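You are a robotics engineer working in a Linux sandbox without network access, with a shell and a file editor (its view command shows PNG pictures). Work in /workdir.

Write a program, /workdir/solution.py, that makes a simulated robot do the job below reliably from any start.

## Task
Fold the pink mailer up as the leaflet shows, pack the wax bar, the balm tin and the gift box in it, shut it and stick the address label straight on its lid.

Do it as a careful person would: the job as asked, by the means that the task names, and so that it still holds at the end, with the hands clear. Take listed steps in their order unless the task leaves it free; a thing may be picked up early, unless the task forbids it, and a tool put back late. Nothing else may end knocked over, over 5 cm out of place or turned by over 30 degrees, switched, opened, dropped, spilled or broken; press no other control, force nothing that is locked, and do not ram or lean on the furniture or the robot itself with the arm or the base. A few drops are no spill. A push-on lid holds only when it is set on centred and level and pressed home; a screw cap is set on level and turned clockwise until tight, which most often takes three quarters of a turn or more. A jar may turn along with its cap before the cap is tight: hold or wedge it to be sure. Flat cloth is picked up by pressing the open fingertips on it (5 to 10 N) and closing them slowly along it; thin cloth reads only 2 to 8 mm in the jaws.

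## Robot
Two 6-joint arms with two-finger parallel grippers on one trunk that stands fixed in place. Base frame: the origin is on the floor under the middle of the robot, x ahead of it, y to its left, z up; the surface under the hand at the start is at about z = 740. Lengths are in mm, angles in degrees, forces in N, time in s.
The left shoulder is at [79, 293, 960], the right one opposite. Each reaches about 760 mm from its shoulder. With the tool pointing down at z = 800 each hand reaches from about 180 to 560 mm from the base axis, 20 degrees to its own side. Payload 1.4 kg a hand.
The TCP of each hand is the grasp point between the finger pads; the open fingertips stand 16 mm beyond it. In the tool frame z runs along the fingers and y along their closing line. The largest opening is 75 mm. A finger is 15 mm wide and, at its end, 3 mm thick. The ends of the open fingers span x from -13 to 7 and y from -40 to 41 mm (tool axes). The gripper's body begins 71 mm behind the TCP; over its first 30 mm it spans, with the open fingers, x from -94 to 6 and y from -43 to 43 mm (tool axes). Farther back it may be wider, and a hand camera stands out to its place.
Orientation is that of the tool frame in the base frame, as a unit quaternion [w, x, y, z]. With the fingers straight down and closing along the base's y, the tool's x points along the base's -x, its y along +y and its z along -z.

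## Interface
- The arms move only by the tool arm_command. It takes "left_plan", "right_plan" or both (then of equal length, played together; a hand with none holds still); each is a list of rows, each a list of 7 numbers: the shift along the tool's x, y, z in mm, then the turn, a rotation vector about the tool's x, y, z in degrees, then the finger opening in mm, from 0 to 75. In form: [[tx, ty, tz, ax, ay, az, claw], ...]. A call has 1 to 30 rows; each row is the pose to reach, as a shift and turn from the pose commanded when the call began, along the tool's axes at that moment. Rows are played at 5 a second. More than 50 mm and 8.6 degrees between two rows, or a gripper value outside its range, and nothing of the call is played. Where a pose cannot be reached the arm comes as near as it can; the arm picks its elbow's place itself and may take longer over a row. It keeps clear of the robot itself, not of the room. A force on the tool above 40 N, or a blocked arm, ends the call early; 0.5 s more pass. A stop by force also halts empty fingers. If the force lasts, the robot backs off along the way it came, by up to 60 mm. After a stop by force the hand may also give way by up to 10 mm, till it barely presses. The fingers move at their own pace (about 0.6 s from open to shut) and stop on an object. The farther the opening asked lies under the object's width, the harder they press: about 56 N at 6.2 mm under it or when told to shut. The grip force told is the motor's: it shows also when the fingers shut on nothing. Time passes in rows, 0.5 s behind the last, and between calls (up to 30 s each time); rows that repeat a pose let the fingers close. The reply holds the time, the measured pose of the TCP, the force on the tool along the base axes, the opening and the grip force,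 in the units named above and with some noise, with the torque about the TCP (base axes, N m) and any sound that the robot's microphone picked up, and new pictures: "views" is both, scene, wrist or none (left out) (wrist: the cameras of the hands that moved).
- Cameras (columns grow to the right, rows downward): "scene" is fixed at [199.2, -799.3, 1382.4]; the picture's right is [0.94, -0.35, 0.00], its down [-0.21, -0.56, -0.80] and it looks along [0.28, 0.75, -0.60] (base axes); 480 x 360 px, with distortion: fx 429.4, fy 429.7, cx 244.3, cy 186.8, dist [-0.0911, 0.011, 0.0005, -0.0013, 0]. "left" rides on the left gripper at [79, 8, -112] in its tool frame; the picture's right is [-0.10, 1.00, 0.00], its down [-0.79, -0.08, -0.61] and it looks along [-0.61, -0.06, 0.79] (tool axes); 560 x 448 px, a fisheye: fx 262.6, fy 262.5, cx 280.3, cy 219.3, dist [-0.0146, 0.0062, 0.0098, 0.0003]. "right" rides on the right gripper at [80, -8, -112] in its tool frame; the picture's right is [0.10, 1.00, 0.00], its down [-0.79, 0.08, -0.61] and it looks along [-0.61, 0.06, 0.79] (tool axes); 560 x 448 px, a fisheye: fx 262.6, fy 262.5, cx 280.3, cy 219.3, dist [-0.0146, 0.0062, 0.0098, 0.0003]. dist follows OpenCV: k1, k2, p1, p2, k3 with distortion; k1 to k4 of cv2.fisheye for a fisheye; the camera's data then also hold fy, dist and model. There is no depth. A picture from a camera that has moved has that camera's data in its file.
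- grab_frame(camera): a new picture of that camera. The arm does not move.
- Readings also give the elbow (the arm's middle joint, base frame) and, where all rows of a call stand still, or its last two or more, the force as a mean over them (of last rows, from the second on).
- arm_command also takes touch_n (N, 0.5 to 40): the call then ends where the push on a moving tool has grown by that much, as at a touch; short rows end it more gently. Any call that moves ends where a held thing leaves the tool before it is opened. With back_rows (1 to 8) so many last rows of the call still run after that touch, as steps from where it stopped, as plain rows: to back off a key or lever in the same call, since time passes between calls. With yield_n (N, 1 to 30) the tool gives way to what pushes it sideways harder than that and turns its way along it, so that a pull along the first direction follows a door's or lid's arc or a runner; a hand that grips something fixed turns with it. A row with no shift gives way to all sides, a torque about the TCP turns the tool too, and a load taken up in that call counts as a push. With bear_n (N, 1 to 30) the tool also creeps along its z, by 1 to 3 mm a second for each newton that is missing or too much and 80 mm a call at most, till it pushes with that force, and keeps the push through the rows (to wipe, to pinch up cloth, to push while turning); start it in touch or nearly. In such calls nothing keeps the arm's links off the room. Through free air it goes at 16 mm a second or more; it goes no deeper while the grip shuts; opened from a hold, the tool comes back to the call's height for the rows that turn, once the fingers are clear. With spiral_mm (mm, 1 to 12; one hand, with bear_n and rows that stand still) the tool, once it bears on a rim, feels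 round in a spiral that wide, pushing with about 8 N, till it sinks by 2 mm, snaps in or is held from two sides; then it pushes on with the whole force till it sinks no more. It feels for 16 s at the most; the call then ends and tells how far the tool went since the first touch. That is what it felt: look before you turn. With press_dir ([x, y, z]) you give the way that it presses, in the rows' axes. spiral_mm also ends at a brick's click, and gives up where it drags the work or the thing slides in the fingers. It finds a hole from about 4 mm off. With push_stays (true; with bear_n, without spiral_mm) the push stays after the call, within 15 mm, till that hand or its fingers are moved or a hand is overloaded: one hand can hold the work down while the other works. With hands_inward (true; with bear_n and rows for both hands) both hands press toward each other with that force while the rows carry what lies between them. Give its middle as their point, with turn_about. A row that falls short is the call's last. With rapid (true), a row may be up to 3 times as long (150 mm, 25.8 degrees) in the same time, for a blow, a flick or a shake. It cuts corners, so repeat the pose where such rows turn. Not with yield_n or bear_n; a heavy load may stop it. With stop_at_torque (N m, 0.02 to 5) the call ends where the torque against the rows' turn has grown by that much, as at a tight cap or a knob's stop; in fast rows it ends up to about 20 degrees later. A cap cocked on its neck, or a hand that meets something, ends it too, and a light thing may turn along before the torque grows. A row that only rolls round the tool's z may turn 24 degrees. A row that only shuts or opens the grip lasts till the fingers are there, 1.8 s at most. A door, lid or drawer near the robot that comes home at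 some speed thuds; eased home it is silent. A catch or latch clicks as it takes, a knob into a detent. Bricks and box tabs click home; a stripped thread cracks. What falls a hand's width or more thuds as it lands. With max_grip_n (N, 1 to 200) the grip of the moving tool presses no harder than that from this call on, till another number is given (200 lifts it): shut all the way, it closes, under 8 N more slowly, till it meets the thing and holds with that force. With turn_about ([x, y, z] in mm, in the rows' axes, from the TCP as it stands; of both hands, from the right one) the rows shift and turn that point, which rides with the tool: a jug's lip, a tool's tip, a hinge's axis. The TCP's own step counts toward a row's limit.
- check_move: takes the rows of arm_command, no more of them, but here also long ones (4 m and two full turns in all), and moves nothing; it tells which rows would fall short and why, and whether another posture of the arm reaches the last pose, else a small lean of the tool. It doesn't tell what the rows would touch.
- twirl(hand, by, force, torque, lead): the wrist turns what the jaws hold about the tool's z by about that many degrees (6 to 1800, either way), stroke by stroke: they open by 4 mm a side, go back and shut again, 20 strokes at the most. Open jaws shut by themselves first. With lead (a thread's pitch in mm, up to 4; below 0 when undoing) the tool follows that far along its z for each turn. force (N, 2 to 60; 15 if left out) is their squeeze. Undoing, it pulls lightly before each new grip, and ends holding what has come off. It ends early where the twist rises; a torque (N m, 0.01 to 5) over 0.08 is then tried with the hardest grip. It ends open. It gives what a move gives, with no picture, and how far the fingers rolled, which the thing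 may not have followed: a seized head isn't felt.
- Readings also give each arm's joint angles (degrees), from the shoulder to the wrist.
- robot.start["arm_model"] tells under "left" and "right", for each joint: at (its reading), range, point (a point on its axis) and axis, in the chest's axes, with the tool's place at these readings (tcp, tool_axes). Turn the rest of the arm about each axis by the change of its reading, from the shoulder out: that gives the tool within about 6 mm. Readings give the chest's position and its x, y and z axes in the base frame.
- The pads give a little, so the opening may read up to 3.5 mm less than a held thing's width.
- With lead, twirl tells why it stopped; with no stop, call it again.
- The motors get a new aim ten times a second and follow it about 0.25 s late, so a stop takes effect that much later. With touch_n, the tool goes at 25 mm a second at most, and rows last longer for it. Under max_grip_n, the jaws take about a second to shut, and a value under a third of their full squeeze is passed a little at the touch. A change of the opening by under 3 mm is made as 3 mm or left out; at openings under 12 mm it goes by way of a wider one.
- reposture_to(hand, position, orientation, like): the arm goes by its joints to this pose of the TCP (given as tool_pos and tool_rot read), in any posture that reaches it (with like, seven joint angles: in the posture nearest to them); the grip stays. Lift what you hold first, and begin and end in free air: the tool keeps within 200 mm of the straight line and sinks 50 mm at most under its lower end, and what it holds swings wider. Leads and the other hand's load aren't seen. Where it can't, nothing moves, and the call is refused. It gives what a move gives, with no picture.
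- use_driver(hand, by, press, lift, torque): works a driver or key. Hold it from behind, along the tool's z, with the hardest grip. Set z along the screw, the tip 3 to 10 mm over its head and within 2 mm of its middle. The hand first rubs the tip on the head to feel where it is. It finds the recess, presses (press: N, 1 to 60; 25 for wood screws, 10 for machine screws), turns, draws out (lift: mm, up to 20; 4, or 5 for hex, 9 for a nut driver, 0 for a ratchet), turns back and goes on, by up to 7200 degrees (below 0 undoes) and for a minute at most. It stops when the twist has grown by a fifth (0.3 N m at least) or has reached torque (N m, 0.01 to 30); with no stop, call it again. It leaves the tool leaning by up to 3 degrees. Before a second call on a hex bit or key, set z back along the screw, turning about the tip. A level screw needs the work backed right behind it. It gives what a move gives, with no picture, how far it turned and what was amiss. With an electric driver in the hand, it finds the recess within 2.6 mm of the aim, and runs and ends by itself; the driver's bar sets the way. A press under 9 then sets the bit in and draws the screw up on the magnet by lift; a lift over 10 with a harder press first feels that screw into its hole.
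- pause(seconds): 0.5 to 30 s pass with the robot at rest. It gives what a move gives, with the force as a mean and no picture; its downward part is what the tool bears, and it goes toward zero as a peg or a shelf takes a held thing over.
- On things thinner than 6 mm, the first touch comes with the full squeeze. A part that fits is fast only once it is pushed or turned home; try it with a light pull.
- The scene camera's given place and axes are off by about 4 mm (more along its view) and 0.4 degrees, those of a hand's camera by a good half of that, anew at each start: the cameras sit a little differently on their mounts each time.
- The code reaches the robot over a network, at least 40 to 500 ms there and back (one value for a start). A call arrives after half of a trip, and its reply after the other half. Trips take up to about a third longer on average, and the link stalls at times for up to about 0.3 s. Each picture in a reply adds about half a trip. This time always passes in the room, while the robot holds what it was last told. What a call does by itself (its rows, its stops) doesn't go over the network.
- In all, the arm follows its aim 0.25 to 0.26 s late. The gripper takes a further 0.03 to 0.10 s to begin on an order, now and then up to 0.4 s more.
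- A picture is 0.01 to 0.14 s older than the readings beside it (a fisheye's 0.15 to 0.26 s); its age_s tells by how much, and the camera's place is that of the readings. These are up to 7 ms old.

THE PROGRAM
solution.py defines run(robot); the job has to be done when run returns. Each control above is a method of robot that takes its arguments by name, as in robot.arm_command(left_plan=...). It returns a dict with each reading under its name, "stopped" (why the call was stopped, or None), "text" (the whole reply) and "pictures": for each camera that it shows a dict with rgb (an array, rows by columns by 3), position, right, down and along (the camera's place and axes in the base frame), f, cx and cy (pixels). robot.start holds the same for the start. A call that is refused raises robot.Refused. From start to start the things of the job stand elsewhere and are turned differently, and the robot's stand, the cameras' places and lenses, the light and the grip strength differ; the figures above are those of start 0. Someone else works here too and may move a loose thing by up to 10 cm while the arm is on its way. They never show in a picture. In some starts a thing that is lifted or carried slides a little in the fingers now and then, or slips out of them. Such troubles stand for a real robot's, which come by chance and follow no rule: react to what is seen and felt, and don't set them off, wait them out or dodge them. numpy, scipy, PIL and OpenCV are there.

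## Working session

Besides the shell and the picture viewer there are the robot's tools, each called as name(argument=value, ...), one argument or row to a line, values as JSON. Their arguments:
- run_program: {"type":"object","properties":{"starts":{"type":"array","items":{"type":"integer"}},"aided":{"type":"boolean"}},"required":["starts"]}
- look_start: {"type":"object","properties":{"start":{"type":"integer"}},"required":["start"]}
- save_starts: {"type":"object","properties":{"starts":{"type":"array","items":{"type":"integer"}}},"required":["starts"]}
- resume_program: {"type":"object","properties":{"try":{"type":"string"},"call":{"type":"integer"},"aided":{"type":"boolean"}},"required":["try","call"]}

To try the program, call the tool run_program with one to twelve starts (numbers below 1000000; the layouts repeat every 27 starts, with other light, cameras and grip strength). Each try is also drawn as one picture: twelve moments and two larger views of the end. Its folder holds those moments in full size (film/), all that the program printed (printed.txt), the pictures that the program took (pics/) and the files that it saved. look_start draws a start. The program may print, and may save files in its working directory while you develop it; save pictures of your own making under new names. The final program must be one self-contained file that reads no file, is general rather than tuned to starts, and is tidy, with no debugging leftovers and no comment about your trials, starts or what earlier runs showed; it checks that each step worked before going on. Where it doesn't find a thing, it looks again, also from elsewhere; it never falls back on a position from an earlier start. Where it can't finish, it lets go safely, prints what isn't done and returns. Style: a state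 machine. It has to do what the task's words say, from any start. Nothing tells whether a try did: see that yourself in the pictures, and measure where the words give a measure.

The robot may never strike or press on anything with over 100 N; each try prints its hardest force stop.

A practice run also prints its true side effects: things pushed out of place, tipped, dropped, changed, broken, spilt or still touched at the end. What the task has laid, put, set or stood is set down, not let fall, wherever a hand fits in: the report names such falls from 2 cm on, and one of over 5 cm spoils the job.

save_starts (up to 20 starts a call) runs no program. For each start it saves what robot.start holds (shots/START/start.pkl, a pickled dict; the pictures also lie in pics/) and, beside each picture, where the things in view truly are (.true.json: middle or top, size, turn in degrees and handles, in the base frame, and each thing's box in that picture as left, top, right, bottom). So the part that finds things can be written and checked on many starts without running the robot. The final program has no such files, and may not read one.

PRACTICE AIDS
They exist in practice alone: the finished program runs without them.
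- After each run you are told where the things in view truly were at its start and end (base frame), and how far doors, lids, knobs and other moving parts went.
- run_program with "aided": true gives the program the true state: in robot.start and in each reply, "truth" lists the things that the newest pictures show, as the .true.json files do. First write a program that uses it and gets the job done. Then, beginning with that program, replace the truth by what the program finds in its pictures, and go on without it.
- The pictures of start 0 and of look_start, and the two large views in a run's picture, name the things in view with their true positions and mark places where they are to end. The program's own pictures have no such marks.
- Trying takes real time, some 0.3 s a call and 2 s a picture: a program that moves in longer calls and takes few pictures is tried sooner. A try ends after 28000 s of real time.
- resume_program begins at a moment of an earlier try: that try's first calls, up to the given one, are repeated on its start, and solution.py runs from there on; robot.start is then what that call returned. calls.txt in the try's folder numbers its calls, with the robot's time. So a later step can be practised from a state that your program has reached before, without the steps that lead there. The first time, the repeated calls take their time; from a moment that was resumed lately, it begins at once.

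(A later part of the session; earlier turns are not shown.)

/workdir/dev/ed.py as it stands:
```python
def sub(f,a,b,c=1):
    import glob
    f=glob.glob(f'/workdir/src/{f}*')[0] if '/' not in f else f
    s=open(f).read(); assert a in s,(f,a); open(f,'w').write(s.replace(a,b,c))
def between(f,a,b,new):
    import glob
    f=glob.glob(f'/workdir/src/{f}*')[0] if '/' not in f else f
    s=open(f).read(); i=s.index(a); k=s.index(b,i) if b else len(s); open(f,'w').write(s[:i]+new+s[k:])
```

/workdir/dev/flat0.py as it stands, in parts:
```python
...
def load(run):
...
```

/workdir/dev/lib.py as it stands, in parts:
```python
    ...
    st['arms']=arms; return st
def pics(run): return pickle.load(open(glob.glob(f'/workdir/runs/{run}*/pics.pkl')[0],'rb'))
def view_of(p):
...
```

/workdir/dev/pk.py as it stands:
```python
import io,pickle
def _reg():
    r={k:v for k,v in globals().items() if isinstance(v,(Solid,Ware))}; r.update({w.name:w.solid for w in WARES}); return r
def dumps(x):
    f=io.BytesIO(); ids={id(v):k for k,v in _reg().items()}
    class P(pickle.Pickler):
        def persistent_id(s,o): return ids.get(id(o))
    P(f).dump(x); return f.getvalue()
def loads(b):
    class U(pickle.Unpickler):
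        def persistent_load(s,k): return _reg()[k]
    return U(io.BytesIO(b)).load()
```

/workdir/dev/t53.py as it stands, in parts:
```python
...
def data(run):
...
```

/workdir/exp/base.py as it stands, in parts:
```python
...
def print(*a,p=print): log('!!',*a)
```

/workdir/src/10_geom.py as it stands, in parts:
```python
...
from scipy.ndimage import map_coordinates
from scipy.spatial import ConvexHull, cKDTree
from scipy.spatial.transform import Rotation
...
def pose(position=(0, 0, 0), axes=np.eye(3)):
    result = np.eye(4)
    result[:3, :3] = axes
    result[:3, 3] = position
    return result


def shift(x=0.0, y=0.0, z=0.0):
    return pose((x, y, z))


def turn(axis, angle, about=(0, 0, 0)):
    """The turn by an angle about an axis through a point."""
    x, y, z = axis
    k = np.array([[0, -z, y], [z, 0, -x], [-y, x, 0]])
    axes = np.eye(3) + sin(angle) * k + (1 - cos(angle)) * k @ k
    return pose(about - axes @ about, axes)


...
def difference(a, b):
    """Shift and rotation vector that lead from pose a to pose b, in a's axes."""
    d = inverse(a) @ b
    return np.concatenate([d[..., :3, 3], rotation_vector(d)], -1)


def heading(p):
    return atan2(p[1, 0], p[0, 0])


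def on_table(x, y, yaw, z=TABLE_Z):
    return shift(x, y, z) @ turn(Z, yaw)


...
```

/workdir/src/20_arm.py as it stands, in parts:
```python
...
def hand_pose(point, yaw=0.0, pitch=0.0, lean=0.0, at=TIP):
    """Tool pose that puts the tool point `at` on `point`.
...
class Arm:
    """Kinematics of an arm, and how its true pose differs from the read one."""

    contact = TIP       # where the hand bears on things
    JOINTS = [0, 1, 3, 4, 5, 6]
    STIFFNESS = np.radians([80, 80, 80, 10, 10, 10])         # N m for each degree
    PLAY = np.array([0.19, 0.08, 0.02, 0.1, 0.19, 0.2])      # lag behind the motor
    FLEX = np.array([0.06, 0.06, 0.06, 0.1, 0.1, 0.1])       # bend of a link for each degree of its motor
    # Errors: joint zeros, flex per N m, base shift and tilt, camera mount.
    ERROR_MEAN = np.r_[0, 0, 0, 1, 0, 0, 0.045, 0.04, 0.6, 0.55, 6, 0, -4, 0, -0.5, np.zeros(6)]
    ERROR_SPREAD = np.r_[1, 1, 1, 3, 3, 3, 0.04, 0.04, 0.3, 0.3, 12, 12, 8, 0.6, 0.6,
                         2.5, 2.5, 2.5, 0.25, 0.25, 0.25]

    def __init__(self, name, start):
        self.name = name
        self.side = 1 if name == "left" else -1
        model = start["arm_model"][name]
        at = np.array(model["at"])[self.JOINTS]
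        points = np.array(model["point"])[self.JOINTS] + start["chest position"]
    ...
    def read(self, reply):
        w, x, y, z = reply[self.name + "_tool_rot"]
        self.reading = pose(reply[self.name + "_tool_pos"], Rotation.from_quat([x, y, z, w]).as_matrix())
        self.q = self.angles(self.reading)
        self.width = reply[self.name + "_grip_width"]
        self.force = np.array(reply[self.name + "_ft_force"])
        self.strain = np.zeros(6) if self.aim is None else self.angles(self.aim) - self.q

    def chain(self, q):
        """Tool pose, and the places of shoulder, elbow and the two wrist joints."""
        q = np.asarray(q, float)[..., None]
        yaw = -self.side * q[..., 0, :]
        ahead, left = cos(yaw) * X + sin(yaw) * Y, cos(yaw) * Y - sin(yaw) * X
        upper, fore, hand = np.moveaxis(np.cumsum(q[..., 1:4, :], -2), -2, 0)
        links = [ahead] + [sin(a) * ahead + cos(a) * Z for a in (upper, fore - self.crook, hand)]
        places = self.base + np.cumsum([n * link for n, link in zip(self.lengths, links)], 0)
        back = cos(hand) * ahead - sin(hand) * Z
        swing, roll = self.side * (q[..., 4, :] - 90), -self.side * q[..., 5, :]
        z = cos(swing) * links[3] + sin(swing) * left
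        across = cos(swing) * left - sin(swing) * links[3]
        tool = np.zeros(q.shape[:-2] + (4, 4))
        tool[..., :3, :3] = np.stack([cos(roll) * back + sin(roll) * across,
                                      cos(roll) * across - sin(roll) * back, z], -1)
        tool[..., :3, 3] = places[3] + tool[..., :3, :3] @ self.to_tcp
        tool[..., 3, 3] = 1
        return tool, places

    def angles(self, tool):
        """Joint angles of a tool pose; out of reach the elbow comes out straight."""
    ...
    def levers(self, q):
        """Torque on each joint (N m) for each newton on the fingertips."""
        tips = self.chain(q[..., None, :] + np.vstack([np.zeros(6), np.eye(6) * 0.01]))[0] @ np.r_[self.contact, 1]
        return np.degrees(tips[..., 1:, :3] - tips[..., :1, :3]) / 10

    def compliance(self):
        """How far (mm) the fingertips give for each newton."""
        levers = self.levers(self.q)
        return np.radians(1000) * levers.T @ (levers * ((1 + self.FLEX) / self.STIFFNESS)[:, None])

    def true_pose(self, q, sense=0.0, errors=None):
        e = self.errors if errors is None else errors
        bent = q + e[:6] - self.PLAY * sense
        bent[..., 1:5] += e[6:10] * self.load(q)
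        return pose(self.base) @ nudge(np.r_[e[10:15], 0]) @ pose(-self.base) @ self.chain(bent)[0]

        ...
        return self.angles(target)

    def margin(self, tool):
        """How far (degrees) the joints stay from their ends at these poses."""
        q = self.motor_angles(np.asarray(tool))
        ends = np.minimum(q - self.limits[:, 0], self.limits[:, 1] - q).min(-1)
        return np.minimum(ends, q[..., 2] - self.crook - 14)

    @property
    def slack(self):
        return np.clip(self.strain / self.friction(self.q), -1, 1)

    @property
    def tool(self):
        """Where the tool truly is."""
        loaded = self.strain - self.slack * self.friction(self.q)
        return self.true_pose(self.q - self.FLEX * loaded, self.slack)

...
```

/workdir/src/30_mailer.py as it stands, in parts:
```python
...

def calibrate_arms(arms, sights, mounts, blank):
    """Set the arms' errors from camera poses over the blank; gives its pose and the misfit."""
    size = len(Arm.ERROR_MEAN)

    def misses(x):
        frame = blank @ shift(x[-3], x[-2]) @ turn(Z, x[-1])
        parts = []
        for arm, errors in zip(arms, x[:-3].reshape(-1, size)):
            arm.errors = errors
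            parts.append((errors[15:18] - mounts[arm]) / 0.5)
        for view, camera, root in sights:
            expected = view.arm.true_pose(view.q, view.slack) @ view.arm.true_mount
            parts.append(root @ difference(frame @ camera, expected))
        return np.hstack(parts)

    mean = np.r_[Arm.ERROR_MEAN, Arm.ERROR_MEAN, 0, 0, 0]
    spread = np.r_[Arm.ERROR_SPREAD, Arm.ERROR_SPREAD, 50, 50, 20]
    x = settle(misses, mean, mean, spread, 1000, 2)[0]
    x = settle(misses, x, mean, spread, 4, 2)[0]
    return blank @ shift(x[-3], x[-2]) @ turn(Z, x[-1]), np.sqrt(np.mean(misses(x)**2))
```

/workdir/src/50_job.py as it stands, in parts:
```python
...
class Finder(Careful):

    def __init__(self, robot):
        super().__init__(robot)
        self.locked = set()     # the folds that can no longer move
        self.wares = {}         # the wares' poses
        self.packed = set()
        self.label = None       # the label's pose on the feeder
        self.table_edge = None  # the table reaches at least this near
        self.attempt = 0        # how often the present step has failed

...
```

```bash
cd /workdir && cp -r src bak/src_112 && python3 - <<'EOF'
exec(open('dev/ed.py').read())
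sub('20','''        """Tool pose, and the places of shoulder, elbow and the two wrist joints."""''','''        """Tool pose, the places of shoulder, elbow and the two wrist joints, and the joints' axes."""''')
sub('20','''        return tool, places
''','''        return tool, places, [-self.side * Z + 0 * z, left, left, left, -self.side * back, -self.side * z]

    def twists(self, q, point=(0, 0, 0)):
        """Shift (m) of a point of the tool and turn of the tool, for a turn of each joint by a radian."""
        tool, places, axes = self.chain(q)
        arms = (tool @ np.r_[point, 1])[..., :3] - np.array([0 * places[0] + self.base, *places, places[3]])
        return np.moveaxis(np.concatenate([np.cross(axes, arms / 1000), axes], -1), 0, -2)
''')
between('20','''        tips = self.chain(q[..., None, :]''','''    def compliance''','''        return self.twists(q, self.contact)[..., :3]

''')
between('20','    def true_pose(','    @property\n    def slack','''    def offsets(self, q):
        """How far the joints truly stand from their motors' angles."""
        e, twists = self.errors, self.twists(q)
        tilt = np.radians([*e[13:15], 0])
        wide = e[10:13] + np.cross(tilt, self.chain(q)[0][..., :3, 3] - self.base)
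        common = np.concatenate([wide / 1000, 0 * wide + tilt], -1)[..., None]
        shares = np.degrees(np.linalg.solve(twists @ np.swapaxes(twists, -1, -2) + 1e-3 * np.eye(6), twists @ common))[..., 0]
        offsets = e[:6] + shares / np.maximum(np.abs(shares).max(-1, keepdims=True) / self.MOST_SHARE, 1)
        offsets[..., 1:5] += e[6:10] * self.load(q)
        return offsets

    def true_pose(self, q, sense=0.0):
        return self.chain(q + self.offsets(q) - self.PLAY * sense)[0]

    def motor_angles(self, tool):
        """Motor angles that bring the tool truly to a pose."""
        q = true = self.angles(tool)
        for _ in range(4):
            q = true - self.offsets(q)
        return q

    def margin(self, tool):
        """How far (degrees) the joints stay from their ends at these poses."""
        motors, joints = [np.minimum(np.minimum(q - self.limits[:, 0], self.limits[:, 1] - q).min(-1), q[..., 2] - self.crook - 14)
                          for q in (self.motor_angles(np.asarray(tool)), self.angles(np.asarray(tool)))]
        return np.minimum(motors, joints + 2)

''')
sub('20','''    # Errors: joint zeros, flex per N m, base shift and tilt, camera mount.
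''','''    MOST_SHARE = 8.8    # the most that a joint takes on of the shift and tilt that is common to all postures
    # Errors: joint zeros, flex per N m, common shift and tilt, camera mount.
''')
sub('20','0.3, 0.3, 12, 12, 8, 0.6, 0.6,','0.3, 0.3, 18, 10, 8, 0.6, 0.6,')
between('30','def calibrate_arms','','''def calibrate_arms(arms, sights, mounts, blank):
    """Set the arms' errors from camera poses over the blank; gives its pose and the misfit."""
    mean = np.r_[Arm.ERROR_MEAN, Arm.ERROR_MEAN, 0, 0, 0]
    spread = np.r_[Arm.ERROR_SPREAD, Arm.ERROR_SPREAD, 50, 50, 20]
    columns = {arm: [np.array(column) for column in zip(*[(view.q, view.slack, *fit) for view, *fit in sights if view.arm is arm])]
               for arm in arms}

    def frame(x):
        return blank @ shift(x[-3], x[-2]) @ turn(Z, x[-1])

    def misses(x):
        parts = []
        for arm, arm.errors in zip(arms, x[:-3].reshape(2, -1)):
            q, slack, cameras, roots = columns[arm]
            wide = difference(frame(x) @ cameras, arm.true_pose(q, slack) @ arm.true_mount)
            parts += [(arm.errors[15:18] - mounts[arm]) / 0.5, (roots @ wide[..., None]).ravel()]
        return np.hstack(parts)

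    fit = least_squares(lambda z: np.r_[misses(mean + spread * z), z], 0 * mean, loss="soft_l1", f_scale=4, max_nfev=15, ftol=1e-3)
    x = mean + spread * fit.x
    return frame(x), np.sqrt(np.mean(misses(x)**2))
''')
sub('10','from scipy.spatial import','from scipy.optimize import least_squares\nfrom scipy.spatial import')
EOF
cat > dev/t62.py <<'EOF'
import sys,time
runs=sys.argv[1:]; sys.argv=sys.argv[:1]
exec(open('/workdir/dev/t53.py').read())
E=[]
for r in runs:
    arms,fits,mounts,box,m=data(r); t=time.time()
    b,mis=calibrate_arms(arms,fits,mounts,box); print(r,len(fits),b[:2,3]-m['centre'][:2],round(heading(b)-90-m['yaw'],1),round(mis,2),round(time.time()-t,1))
    for a in arms:
        E.append(a.errors.copy()); Q=np.array([v.q for v,_,_ in fits if v.arm is a]); print('   ',a.errors[:15].round(2).tolist(),np.abs(a.motor_angles(a.true_pose(Q))-Q).max().round(2))
print(np.mean(E,0).round(2).tolist(),np.std(E,0).round(2).tolist())
EOF
python3 dev/t62.py 111_start{1,2,3,4,5,6}
```

```text
111_start1 18 [17.9  4.1] -0.3 0.88 0.6
    [-0.57, -0.03, -0.17, 0.9, -1.82, 1.36, 0.05, 0.03, 0.58, 0.59, 21.34, 3.76, -4.98, 0.39, -1.24] 0.0
    [-0.3, -0.29, 0.25, 1.15, -0.64, 5.07, 0.05, 0.04, 0.55, 0.63, 24.78, 3.89, -4.48, -0.14, -1.0] 0.0
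111_start2 18 [-15.2 -16. ] -0.9 0.81 0.6
    [0.19, -0.65, 1.03, 1.14, -3.25, 1.39, 0.06, 0.03, 0.48, 0.57, 2.77, -9.07, -0.75, 0.41, -0.54] 0.0
    [-1.33, -0.44, 0.92, 1.05, -0.43, -0.06, 0.09, 0.05, 0.66, 0.6, -9.18, -8.62, -2.93, -0.06, -1.07] 0.0
111_start3 18 [16.7 13.6] 1.2 0.73 0.6
    [-1.06, -0.92, 1.4, 3.29, -0.88, -0.73, 0.07, 0.04, 0.79, 0.8, 31.79, 2.57, -4.83, 0.75, -1.27] 0.0
    [1.01, -0.24, 0.16, 1.27, 0.09, 2.43, 0.06, 0.03, 0.58, 0.52, 29.39, 7.74, -2.09, -0.17, -0.6] 0.0
111_start4 18 [10.1  9.4] 0.6 0.78 0.4
    [-1.28, 0.09, 0.57, 2.63, -1.24, 0.67, 0.05, 0.04, 0.37, 0.47, 16.51, 1.12, -3.13, 0.34, -1.32] 0.0
    [1.62, -0.85, 0.68, 1.26, 1.78, 2.03, 0.07, 0.04, 0.48, 0.46, 22.57, 3.96, -6.05, 0.08, -0.97] 0.0
111_start5 18 [18.4 18.3] 2.6 0.79 0.7
    [-2.43, -0.88, 1.36, 1.75, -0.56, 1.33, 0.03, 0.04, 0.71, 0.69, 18.67, 0.99, -1.99, 0.49, -0.62] 0.0
    [1.78, -0.27, 0.65, -1.28, -1.24, -2.5, 0.05, 0.04, 0.47, 0.46, 26.12, 6.63, 1.48, -0.22, -0.63] 0.0
111_start6 18 [1.1 0.8] 0.2 1.04 0.6
    [-0.21, -0.08, 0.06, 1.74, 0.45, -2.89, 0.03, 0.03, 0.39, 0.46, 6.4, -4.84, -3.9, 0.31, -0.78] 0.0
    [0.22, -0.18, 0.42, 9.97, -2.16, -1.57, 0.03, 0.05, 0.59, 0.44, 46.98, -5.02, -9.63, -0.29, -0.82] 0.01
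[-0.2, -0.39, 0.61, 2.07, -0.82, 0.54, 0.05, 0.04, 0.55, 0.56, 19.84, 0.26, -3.61, 0.16, -0.91, -1.28, 0.46, 0.48, -0.08, 0.04, 0.07] [1.2, 0.34, 0.48, 2.6, 1.24, 2.16, 0.02, 0.01, 0.12, 0.11, 14.06, 5.49, 2.68, 0.32, 0.27, 2.02, 1.42, 1.32, 0.13, 0.07, 0.09]
```

```bash
cd /workdir && ls runs/*/pics.pkl | tr '\n' ' ' | sed 's/runs\///g; s/\/pics.pkl//g'; df -h . | tail -1; cat > dev/t63.py <<'EOF'
exec(open('/workdir/dev/lib.py').read())
D=pickle.load(open('/tmp/cal.pkl','rb'))
def fitall(show=True):
  A=[];M=[]
  for r,(ad,fits,mounts,box,m) in D.items():
    arms=[Arm.__new__(Arm) for _ in ad]
    for a,d in zip(arms,ad): a.__dict__.update(d)
    B=on_table(*m['centre'][:2],m['yaw']+90)
    mean=np.r_[Arm.ERROR_MEAN,Arm.ERROR_MEAN,0,0,0]; spread=np.r_[Arm.ERROR_SPREAD,Arm.ERROR_SPREAD,.3,.3,.3]
    col=[[np.array(c) for c in zip(*[f[1:] for f in fits if f[0]==i])] for i in (0,1)]
    def misses(x):
        parts=[]
        for i,arm in enumerate(arms):
            arm.errors=x[21*i:21*i+21]; q,s,c,R=col[i]
            parts+=[(arm.errors[15:18]-mounts[i])/.5,(R@difference(B@shift(x[-3],x[-2])@turn(Z,x[-1])@c,arm.true_pose(q,s)@arm.true_mount)[...,None]).ravel()]
        return np.hstack(parts)
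    f=least_squares(lambda z:np.r_[misses(mean+spread*z),z],0*mean,max_nfev=20,ftol=1e-4); e=misses(mean+spread*f.x)
    M+=[np.sqrt(np.mean(h**2)) for h in e.reshape(2,-1)]; A+=arms
    if show:
        for a in arms: print(r[-1],a.errors[:15].round(2).tolist())
  print(np.round(M,2).tolist(),np.mean(M).round(3))
  return A
if __name__=='__main__':
  A=fitall()
  out=[]
  for x,y,z,p in itertools.product(range(220,500,40),range(0,420,60),(760,820,880,940),(0,15,30)):
    E=[]
    for a in A:
        t=hand_pose((x,a.side*y,z),0,p); E.append((a.true_pose(a.angles(t))-t)[:3,3]*[1,a.side,1])
    out.append((np.linalg.norm(np.std(E,0)),x,y,z,p,np.mean(E,0),np.std(E,0)))
  for o in sorted(out,key=lambda o:o[0])[:5]: print(*o)
EOF
python3 dev/t63.py
```

```text
004_start0 004_start13 005_start13 006_start13 007_start13 008_start13 009_start13 010_start13 011_start13 012_start13 013_start13 014_start13 015_start13 016_start13 017_start13 018_start0 018_start13 018_start15 018_start16 019_start13 020_start13 021_start13 022_start13 023_start13 024_start13 025_start13 026_start13 027_start13 028_start13 029_start13 030_start13 031_start13 032_start13 033_start13 034_start13 035_start13 036_start13 037_start13 038_start13 039_start13 040_start13 041_start13 042_start13 043_start13 044_start13 045_start13 046_start13 047_start13 048_start13 049_start13 050_start13 051_start13 053_start0 053_start17 053_start5 053_start8 054_start0 054_start17 055_start5 056_start5 057_start5 058_start5 059_start5 060_start5 061_start5 062_start5 063_start5 064_start5 065_start5 066_start5 067_start0 067_start17 067_start4 067_start8 068_start0 068_start17 069_start17 071_start0 072_start0 073_start0 074_start0 075_start17 076_start0 077_start0 078_start0 079_start0 080_start0 081_start0 082_start0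 083_start0 084_start0 085_start0 086_start0 087_start0 088_start0 089_start0 090_start0 091_start0 092_start0 093_start0 094_start0 095_start0 096_start0 097_start0 098_start0 099_start0 100_start0 101_start0 102_start0 103_start0 104_start0 105_start0 106_start0 107_start0 108_start0 109_start0 110_start0 111_start1 111_start2 111_start3 111_start4 111_start5 111_start6 112_start6 /dev/vda        252G  3.5G   78G   5% /
1 [-0.67, 0.05, -0.37, 1.11, -1.82, 1.54, 0.06, 0.03, 0.44, 0.55, 1.44, 0.57, -6.2, 0.34, -1.33]
1 [-0.01, -0.54, 0.6, 1.0, -0.64, 5.22, 0.06, 0.05, 0.44, 0.59, 8.06, -2.63, -4.67, -0.15, -1.03]
2 [-0.78, -0.58, 0.61, 1.51, -3.25, 1.46, 0.06, 0.03, 0.48, 0.54, 10.61, 2.88, -1.56, 0.54, -0.58]
2 [-0.3, -0.49, 1.28, 0.92, -0.47, 0.0, 0.09, 0.05, 0.63, 0.58, 11.07, 3.39, -2.54, -0.03, -1.2]
3 [0.1, -0.83, 0.87, 3.67, -0.88, -0.58, 0.06, 0.04, 0.72, 0.77, 21.12, -2.36, -5.78, 0.88, -0.98]
3 [0.09, -0.53, 0.64, 1.07, 0.06, 2.71, 0.07, 0.03, 0.42, 0.54, 9.18, -0.57, -2.64, -0.21, -0.67]
4 [-0.53, 0.12, 0.56, 2.65, -1.26, 0.69, 0.04, 0.04, 0.33, 0.48, 12.13, -2.69, -3.26, 0.3, -1.32]
4 [0.96, -1.06, 0.87, 1.18, 1.72, 2.21, 0.07, 0.05, 0.41, 0.41, 10.3, -1.14, -6.41, 0.03, -1.03]
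5 [-0.14, -0.91, 1.51, 1.65, -0.56, 1.3, 0.03, 0.04, 0.71, 0.71, 16.91, -2.39, -1.74, 0.46, -0.61]
5 [-0.39, -0.4, 1.1, -1.55, -1.29, -2.22, 0.06, 0.05, 0.35, 0.42, 0.04, 2.22, 1.51, -0.23, -0.86]
6 [-0.1, -0.06, 0.09, 1.72, 0.45, -2.89, 0.03, 0.03, 0.38, 0.45, 6.21, -5.04, -3.76, 0.31, -0.78]
6 [0.13, -0.34, 0.79, 9.72, -2.16, -1.52, 0.03, 0.05, 0.55, 0.46, 46.53, -4.95, -8.8, -0.33, -0.76]
[1.14, 0.8, 0.79, 0.96, 0.88, 0.96, 0.8, 0.87, 0.79, 1.01, 1.15, 0.93] 0.923
2.1406551369158953 300 300 880 0 [-0.2 -2.5 -0.6] [1.3 1.4 0.9]
2.2512088528296594 300 300 940 0 [-0.3 -2.8 -0.9] [1.3 1.6 0.9]
2.497434683866769 260 300 820 0 [ 0.2 -2.3 -0.6] [1.7 1.5 0.9]
2.497921770301265 260 300 940 0 [-0.3 -2.9 -1.4] [1.4 1.8 1. ]
2.5121985303764354 340 300 940 0 [-0.6 -2.7 -0.4] [1.9 1.4 0.9]
```

```bash
cd /workdir && python3 - <<'EOF'
exec(open('dev/ed.py').read())
between('20','    ERROR_MEAN =','\n    def __init__','''    ERROR_MEAN = np.r_[0, -0.4, 0.6, 1.5, 0, 0, 0.05, 0.04, 0.5, 0.55, 10, 0, -3.5, 0, -0.9, np.zeros(6)]
    ERROR_SPREAD = np.r_[0.7, 0.7, 0.7, 4, 3, 3, 0.03, 0.03, 0.25, 0.25, 25, 15, 8, 0.6, 0.6,
                         2.5, 2.5, 2.5, 0.25, 0.25, 0.25]
''')
sub('30','''            parts += [(arm.errors[15:18] - mounts[arm]) / 0.5, (roots @ wide[..., None]).ravel()]
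''','''            ahead = hand_pose((300, arm.side * 300, 880))       # here the fingertips are read truly
            parts += [(arm.errors[15:18] - mounts[arm]) / 0.5, (roots @ wide[..., None]).ravel(),
                      (arm.true_pose(arm.angles(ahead)) - ahead)[:3, 3] / (1, 2, 1.5)]
''')
EOF
python3 dev/t62.py 111_start{1,2,3,4,5,6} 069_start17 068_start0 | grep start
```

```text
111_start1 18 [ 0.3 -1. ] -0.3 0.98 0.7
111_start2 18 [ 0.2 -1.5] 0.2 0.89 0.9
111_start3 18 [-0.7  0. ] 0.2 0.93 0.7
111_start4 18 [0.4 1.4] -0.5 0.84 0.7
111_start5 18 [-0.6  1.1] 0.5 0.9 0.6
111_start6 18 [0.5 1.4] -0.0 1.38 1.0
069_start17 18 [-0.2  1.3] -0.4 1.06 0.8
068_start0 18 [-0.1  0.3] 0.4 0.87 0.7
```

```bash
cd /workdir && cat src/60_fold.py
```

```text
# ---------------------------------------------------------------- folding

TOE = np.array([-6.0, 0.0, 15.2])       # the fingertip's corner on its slanted side
HEEL = np.array([6.0, 0.0, 15.2])       # and that on its straight side
PALM = np.array([6.0, 0.0, -71.0])      # the edge of the hand's body between the fingers
CREASE_TORQUE = 1.2                     # N mm for each mm of a crease that is being folded
ROLLING = np.transpose([                # a side wall's roll; the finger's radius and lean, the opening, the effort
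    (10, 48, 45, 10, 1), (25, 48, 45, 60, 1), (45, 48, 40, 72, 1), (70, 47, 33, 74, 1),
    (95, 46, 22, 66, 1), (120, 46, 10, 53, 1), (142, 47, 2, 42, 0.6)])


def springs_back_to(angle):
    return 0.56 * max(angle - 12.5, 0)


class Flap:
    """A flat flap, and how a finger raises it: one corner of its tip lifts the edge, the other slips in under it.

    A row holds the flap's angle, the finger's distance from the crease, the hand's twist, pitch and lean,
    the share of the force that acts along the flap, and the opening.
    """

    def __init__(self, name, across, yaw, length, force, *rows):
        self.name, self.across, self.yaw, self.length, self.force = name, across, yaw, length, force
        self.finger = np.sign(np.cross(Z, PANELS[name][2]) @ turn(Z, yaw)[:3, 1])
        self.table = 0.0        # the height at which the finger has felt the table
        lift = atan2(7.5, length)
        self.landing = (0, length + 8, -8, 0, 6, 0, 60)
        self.lifting = [(0.7 * lift, length, -8, 25, 6, 1, 60), (lift, length, -8, 35, 35, 1, 60),
                        (lift, length, 8, 35, 35, 0.9, 60)]
        self.rows = rows


def front_wall(arm):
    return Flap("front", arm.side * 45, -arm.side * 90, WALL, 7.5,
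                (20, 65, 8, 38, 38, 0.9, 60), (35, 62, 4, 40, 38, 0.6, 60), (50, 58, 0, 42, 35, 0.3, 60),
                (70, 52, 0, 45, 25, 0, 30), *[(angle, 50, 0, 45, 10, 0, 20) for angle in (90, 110, 125, 140)])


def back_ear(arm):
    return Flap(arm.name + " back ear", 82, 0, EAR, 5.5,
                (22, 51.5, 8, 35, 38, 0.65, 60), (38, 49, 4, 35, 38, 0.45, 60), (55, 44, 0, 35, 32, 0.15, 60),
                (75, 38, 0, 25, 20, 0, 30), *[(angle, 36, 0, 20, 10, 0, 20) for angle in (95, 115, 135)])


def side_wall(arm):
    return Flap(arm.name + " outer", 0, 0, SIDE_FLAP, 4.2,
                (11, 133, 8, 35, 42, 0.8, 60), (19, 127, 4, 30, 55, 0.4, 60), (28, 115, 0, 25, 65, 0, 50),
                (40, 100, 0, 25, 65, 0, 50), (55, 96, 0, 25, 58, 0, 50),
                *[(angle, 96, 0, 25, 50, 0, 60) for angle in (70, 85, 96)])


def finished_wall(arm):
    return {f"{arm.name} {part}": 90 for part in ("outer", "top", "inner", "front ear", "back ear")}


class Folder(Finder):

    def along(self, *direction):
        return self.box[:3, :3] @ direction

    def on_panel(self, name, angle, radius, across, **others):
        """A point on a panel's outer face at some fold, the way out from the crease, and the way it folds."""
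        _, point, axis, _ = PANELS[name]
        at = panel_poses(self.box, {**self.angles, **others, name: angle})[name]
        out = np.cross(Z, axis)
        return apply(at, point + across * np.abs(axis) + radius * out - CARD / 2 * Z), at[:3, :3] @ out, at[:3, 2]

    def pushing(self, name, angle, radius, across, attitude, opening=None, edgewise=0.0, effort=1.0, **others):
        """The stop at which a hand holds a panel at an angle, against its crease."""
        point, out, onward = self.on_panel(name, angle, radius, across, **others)
        _, _, axis, outline = PANELS[name]
        force = effort * CREASE_TORQUE * np.ptp(outline @ axis) * min(angle / 12.5, 1) / radius
        return Stop(pose(point, self.box[:3, :3]) @ attitude, opening, force * onward - edgewise * out,
                    {**others, name: angle})

    def pin(self, arm):
        """Hold the mailer down with the open fingertips."""
        def way(y, yaw, pitch):
            return [Stop(self.hand((51, arm.side * y, CARD + 7 * sin(pitch)), -arm.side * yaw, pitch), 60)]

        stop, = way(*self.roomiest(arm, way, (35, 20), (90, 65, 45), (45, 35, 25, 15, 8)))
        self.reach(arm, self.reachable(arm, shift(z=80) @ stop.tool), stop.opening)
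        self.move(arm, stop)
        self.press(arm, -23 * Z)
        arm.holding = "floor"

    def unpin(self, *arms, rise=90.0):
        for arm in arms:
            arm.holding = None
        self.together({arm: [Stop(arm.tool), shift(z=8) @ arm.tool] for arm in arms}, stride=3)
        self.together({arm: [self.reachable(arm, shift(z=rise) @ arm.goal)] for arm in arms})

    def drag(self, target):
        """Slide the flat blank with the fingertips of both hands."""
        def hold(arm, box, yaw, y, lean):
            return box @ hand_pose((0, arm.side * y, CARD + 2), -arm.side * yaw, 12, arm.side * lean)

        ways, holds = {}, {}
        for arm in self.arms:
            choice = self.roomiest(arm, lambda *choice: [Stop(hold(arm, box, *choice), 0) for box in (self.box, target)],
                                   (15, 45, 70), (140, 120, 105), (0, 15))
            first, last, holds[arm] = [hold(arm, box, *choice) for box in (self.box, target, pose())]
            self.reach(arm, shift(z=40) @ first, 0)
            way = apply(last, TIP) - apply(first, TIP)
            push = 3.7 * way / max(np.linalg.norm(way), 4) - 7 * Z
            ways[arm] = [first, *[Stop(first, push=-7 * Z)] * 2, Stop(first, push=push), Stop(last, push=push)]
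        self.together(ways, stride=8, twist=2)
        left, right = [apply(arm.tool, TIP) for arm in self.arms]
        self.box = on_table(*left[:2], atan2(*(left - right)[1::-1]) - 90) @ shift(y=-apply(holds[self.left], TIP)[1])
        self.note('dragged')
        self.unpin(*self.arms)

    def slide(self, arm, target):
        """Move the blank by its raised front wall."""
        wall = self.angles["front"]

        def way(pitch):
            upright = hand_pose((-HALF_DEPTH, arm.side * 30, 45), -arm.side * 90, pitch)
            return [Stop(self.box @ turn(Y, wall - 90, PANELS["front"][1]) @ upright, 36, angles={"front": wall})]

        grasp, = way(*self.roomiest(arm, way, (30, 20, 40)))
        self.reach(arm, grasp.tool @ shift(z=-45), 36)
        self.move(arm, grasp)
        self.grip(arm, 0, max_grip_n=45)
        self.holds(arm, "front", 1, 5)
        self.carry(target)
        self.let_go(arm)

    def under(self, flap, angle, radius, twist, pitch, lean, share, opening, effort=1.0, down=0.0):
        """The stop of a hand for a row of a flap."""
        attitude = hand_pose((0, 0, flap.table), flap.yaw + flap.finger * twist, pitch, -flap.finger * lean,
                             TOE + flap.finger * opening / 2 * Y)
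        stop = self.pushing(flap.name, angle, radius, flap.across, attitude, opening,
                            share * flap.force * (1 + 0.1 * self.attempt), effort)
        stop.push -= down * Z
        return stop

    def scoop(self, arm, flap):
        """Feel for the table beside a flat flap, push against its edge, and fold it up."""
        def toe():
            """How far the fingertip's corner is beyond the flap's edge, and how high."""
            edge, out, _ = self.on_panel(flap.name, 0, flap.length, flap.across)
            return np.array([out, Z]) @ (apply(arm.tool, TOE + flap.finger * arm.width / 2 * Y) - edge)

        beside = self.under(flap, *flap.landing)
        self.reach(arm, self.reachable(arm, shift(z=40) @ beside.tool), beside.opening)
        self.move(arm, beside, stride=15)
        self.press(arm, -5 * Z)
        flap.table = np.clip(toe()[1], -3, 3)
        self.move(arm, *[self.under(flap, 0, flap.length - 1, -8, 0, 6, share, 60, down=down) for share, down in (
            (0.3, 5), (0.6, 5), (0.8, 4.5), (1, 4), (1, 3), (1, 2), (1, 2))], stride=3)
        self.note(('toe', round(float(flap.table), 1), *toe().round(1).tolist()))
        self.move(arm, *[self.under(flap, *row) for row in flap.lifting], stride=4, twist=2)
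        self.note('under')
        if toe()[0] < -20 and self.angles.get(flap.name, 0) < 3:
            raise Trouble(f"the {flap.name} has slipped off the finger")
        self.move(arm, *[self.under(flap, *row) for row in flap.rows], stride=5 + flap.length / 50)
        self.note('over')

    def raise_front(self, arm):
        flap = front_wall(arm)
        self.scoop(arm, flap)
        self.insist([arm], self.on_panel("front", 140, 0, 0)[2], 9)
        self.call("pause", seconds=4)
        self.move(arm, *[self.under(flap, angle, 50, 0, 45, 10, 0, 20, 0) for angle in (120, 95, 72)], stride=10)
        self.angles["front"] = springs_back_to(140)
        self.move(arm, shift(z=45) @ arm.goal)

    def sweep(self, arm, name, across, length=EAR, peak=135, seconds=5):
        """Fold in an ear or a wing that stands free in the air, with the inner face of a finger."""
        parent = inverse(self.box) @ panel_poses(self.box, self.angles)[PANELS[name][0]]
        tilt = atan2(parent[2, 0], parent[0, 0])

        def stop(pitch, wedge, angle, radius, opening, effort=1.0):
            corner = (6 * np.sign(pitch - tilt), arm.side * opening / 2, 15.2)
            attitude = pose(axes=parent[:3, :3]) @ hand_pose((0, 0, 0), 0, pitch - tilt, -arm.side * wedge, corner)
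            result = self.pushing(name, angle, radius, across, attitude, opening, 0, effort)
            result.angles = {name: max(angle, 0)}
            return result

        def way(pitch, wedge):
            return [stop(pitch, wedge, -10, length + 6, 24, 0), stop(pitch, wedge, -10, length - 6, 24, 0),
                    stop(pitch, wedge, 10, length - 9, 24), stop(pitch, wedge, 35, length - 13, 24),
                    *[stop(pitch, np.interp(angle, (35, 95), (wedge, 5)), angle, length - 15, 24)
                      for angle in steps(35, peak, 20)]]

        pitch, wedge = self.roomiest(arm, way, (20, 10, 30, 0, 40), (50, 40))
        stops = way(pitch, wedge)
        self.reach(arm, pose(self.along(0, arm.side * 15, 10)) @ stops[0].tool, 24)
        self.move(arm, *stops, stride=8)
        self.note('swept')
        self.insist([arm], self.on_panel(name, peak, 0, 0)[2], 5)
        self.call("pause", seconds=seconds)
        rest = springs_back_to(peak)
        self.move(arm, *[stop(pitch, 10, angle, length - 15, 40, 0) for angle in steps(peak, rest - 12, 20)], stride=12)
        self.angles[name] = rest
        self.move(arm, Stop(arm.goal @ shift(z=-50), angles={name: rest}))

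    def fold_flat_ear(self, arm):
        flap = back_ear(arm)
        self.scoop(arm, flap)
        self.insist([arm], self.on_panel(flap.name, 135, 0, 0)[2], 5)
        self.move(arm, *[self.under(flap, angle, 36, 0, 20, 10, 0, 30, 0) for angle in (115, 90, 62)], stride=10)
        self.angles[flap.name] = springs_back_to(135)
        self.move(arm, arm.goal @ shift(z=-45))

    def on_ear(self, arm, wall, angle, opening=None, down=0.0):
        """The stop of a hand that holds a wall's ear by the faces, at an angle of that wall."""
        _, point, axis, _ = PANELS[wall]
        return Stop(self.box @ turn(axis, angle - 90, point) @ arm.upright, opening, -down * Z,
                    {wall: angle, f"{arm.name} {wall} ear": 90})

    def take_ear(self, arm, wall):
        def way(pitch):
            arm.upright = hand_pose((x, arm.side * EAR_AT, z), 0, pitch)
            grasp = self.on_ear(arm, wall, self.angles.get(wall, 0), 36)
            upright = [self.on_ear(arm, wall, 89, 0)] * (wall == "front")
            return [Stop(grasp.tool @ shift(z=-40), 36, angles=grasp.angles), grasp, *upright]

        x, z, pitches = (28, 33, range(50, 121, 5)) if wall == "back" else (-25, 36, range(15, 41, 5))
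        above, grasp, *_ = way(*self.roomiest(arm, way, pitches))
        self.reach(arm, above.tool, 36)
        self.move(arm, grasp)
        self.grip(arm, 0, max_grip_n=45)
        self.note('gripped')
        self.holds(arm, "ear", 1, 5)

    def heave(self, arm, wall, angle, down):
        """Turn a wall by the ear that a hand holds, as far as the hand has room."""
        first = self.on_ear(arm, wall, self.angles.get(wall, 0))
        arm.upright = arm.upright @ inverse(first.tool) @ arm.goal
        stops = [self.on_ear(arm, wall, part, None, down) for part in steps(first.angles[wall], angle, 3)]
        stops[1:] = itertools.takewhile(lambda stop: self.leeway(arm, [stop]) > 4, stops[1:])
        self.move(arm, *stops, twist=4)
        self.angles.update(stops[-1].angles)
        self.note(('heaved', round(self.angles[wall])))
        return self.angles[wall]

    def carry(self, target):
        """Move the mailer by what the hands hold of it."""
        change, lift, self.box = target @ inverse(self.box), shift(z=5), target
        self.together({arm: [lift @ arm.tool, lift @ change @ arm.tool, Stop(change @ arm.tool, push=arm.push)]
                       if arm.holding else [arm.goal, self.lookout(arm), self.lookout(arm)]
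                       for arm in self.arms}, stride=10, twist=2)
        self.note('carried')

    def hold_ears(self, arm):
        """Stand the fingertips on the floor, and shut them on the ends of both ears of a side."""
        ears = {f"{arm.name} {part}": angle for part, angle in (("front ear", 90), ("back ear", 90), ("outer", 30))}
        outside, astride, low = [self.hand((15, arm.side * y, z), 0, 33) for y, z in ((94, 25), (EAR_AT, 20), (EAR_AT, 6))]
        self.reach(arm, outside @ shift(z=-65), 36)
        self.move(arm, Stop(outside, angles=ears), Stop(astride, 12), stride=12)
        self.move(arm, low, Stop(low, push=-7 * Z), stride=4)
        self.grip(arm, 0, max_grip_n=45)
        self.note('shut')
        self.holds(arm, "ears", 1, 6)
        self.press(arm, -12 * Z)
        self.note('firm')

    def holds(self, arm, part, least, most):
        """Check by the opening that the fingers have shut on as much card as they should."""
        arm.holding = part if least <= arm.width <= most or DRY else None
        if not arm.holding:
            raise Trouble(f"the {arm.name} hand has shut on {arm.width:.0f} mm")

    def let_go(self, arm, opening=36, rise=45):
        if arm.holding == "floor":
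            return self.unpin(arm)
        arm.holding = None
        self.move(arm, Stop(arm.tool))
        arm.contact = TIP
        self.grip(arm, opening)
        self.move(arm, self.reachable(arm, arm.goal @ shift(z=-rise)))

    def raise_side(self, arm):
        flap = side_wall(arm)
        self.scoop(arm, flap)
        self.move(arm, *[self.under(flap, angle, radius, 0, 25, 60, 0, 60, 0)
                         for angle, radius in ((80, 100), (60, 100), (38, 105), (35, 160))])
        self.angles[flap.name] = springs_back_to(93)

    def roll_side(self, arm):
        """Roll a side wall down over the ears with one finger while the other backs it."""
        side = arm.name

        def stop(outer, roll):
            top = np.interp(roll, (0, 25, 100, 160), (0, 13, 65, 80))
            radius, lean, opening, effort = [np.interp(roll, ROLLING[0], values) for values in ROLLING[1:]]
            attitude = hand_pose((0, 0, 0), 0, 48, -arm.side * min(lean + 0.6 * (90 - outer), 45),
                                 (5, -arm.side * opening / 2, 15.2))
            return self.pushing(side + " inner", roll - top, radius, 28, attitude, opening, 0, effort * (roll > rolled),
                                **{side + " outer": outer, side + " top": top})

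        raised, rolled = self.angles[side + " outer"], min(self.rolled(arm), 110)
        first = stop(raised - 10, 0.8 * rolled)
        self.reach(arm, first.tool @ shift(z=-45), first.opening)
        self.move(arm, first, *[stop(outer, rolled + 10) for outer in steps(raised, 90, 20)], stride=12)
        self.note('upright')
        self.move(arm, *[stop(90, roll) for roll in ROLLING[0] if roll > rolled + 12], stride=6)
        self.note('rolled')

    def rolled(self, arm):
        return max(sum(self.angles.get(f"{arm.name} {part}", 0) for part in ("top", "inner")), 0)

    def lock(self, *names):
        self.locked.update(names)
        self.angles.update(dict.fromkeys(names, 90))

    def astride(self, arm, opening):
        """The stop of a hand that has a rolled wall between its fingers and its palm on top."""
        return Stop(self.hand((34, arm.side * (95 - opening / 2), 20), 0, 50), opening, -3 * Z, finished_wall(arm))

    def square_wall(self, arm):
        arm.contact = PALM
        self.move(arm, self.astride(arm, 38), stride=4)
        self.press(arm, -24 * Z)
        self.note('squared')
        self.press(arm, -3 * Z)
        self.move(arm, self.astride(arm, 12), stride=2)

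    def press_tabs(self, arm, *forces):
        """Pinch the rolled wall flat and press it down; tells whether its tabs have clicked home."""
        for force in forces:
            self.press(arm, -3 * Z)
            self.grip(arm, 0, max_grip_n=45)
            self.note('pinched')
            if not 6 < arm.width < 12 and not DRY:
                raise Trouble(f"the {arm.name} wall is not between the fingers")
            self.grip(arm, 16)
            self.press(arm, -force * Z)
            self.note(force)
            if self.clicks or DRY:
                return True
        return False

    def keep_wall(self, arm):
        """Take a wall that has clicked home by its faces."""
        grasp = self.hand((30, arm.side * 89.8, 36), 0, 40)
        if np.linalg.norm(difference(arm.goal, grasp)) > 60:
            self.reach(arm, grasp @ shift(z=-70), 36)
        self.move(arm, Stop(arm.tool), grasp, stride=6)
        arm.contact = TIP
        self.grip(arm, 0, max_grip_n=45)
        self.press(arm, -8 * Z)
        self.holds(arm, "wall", 6, 12)
```

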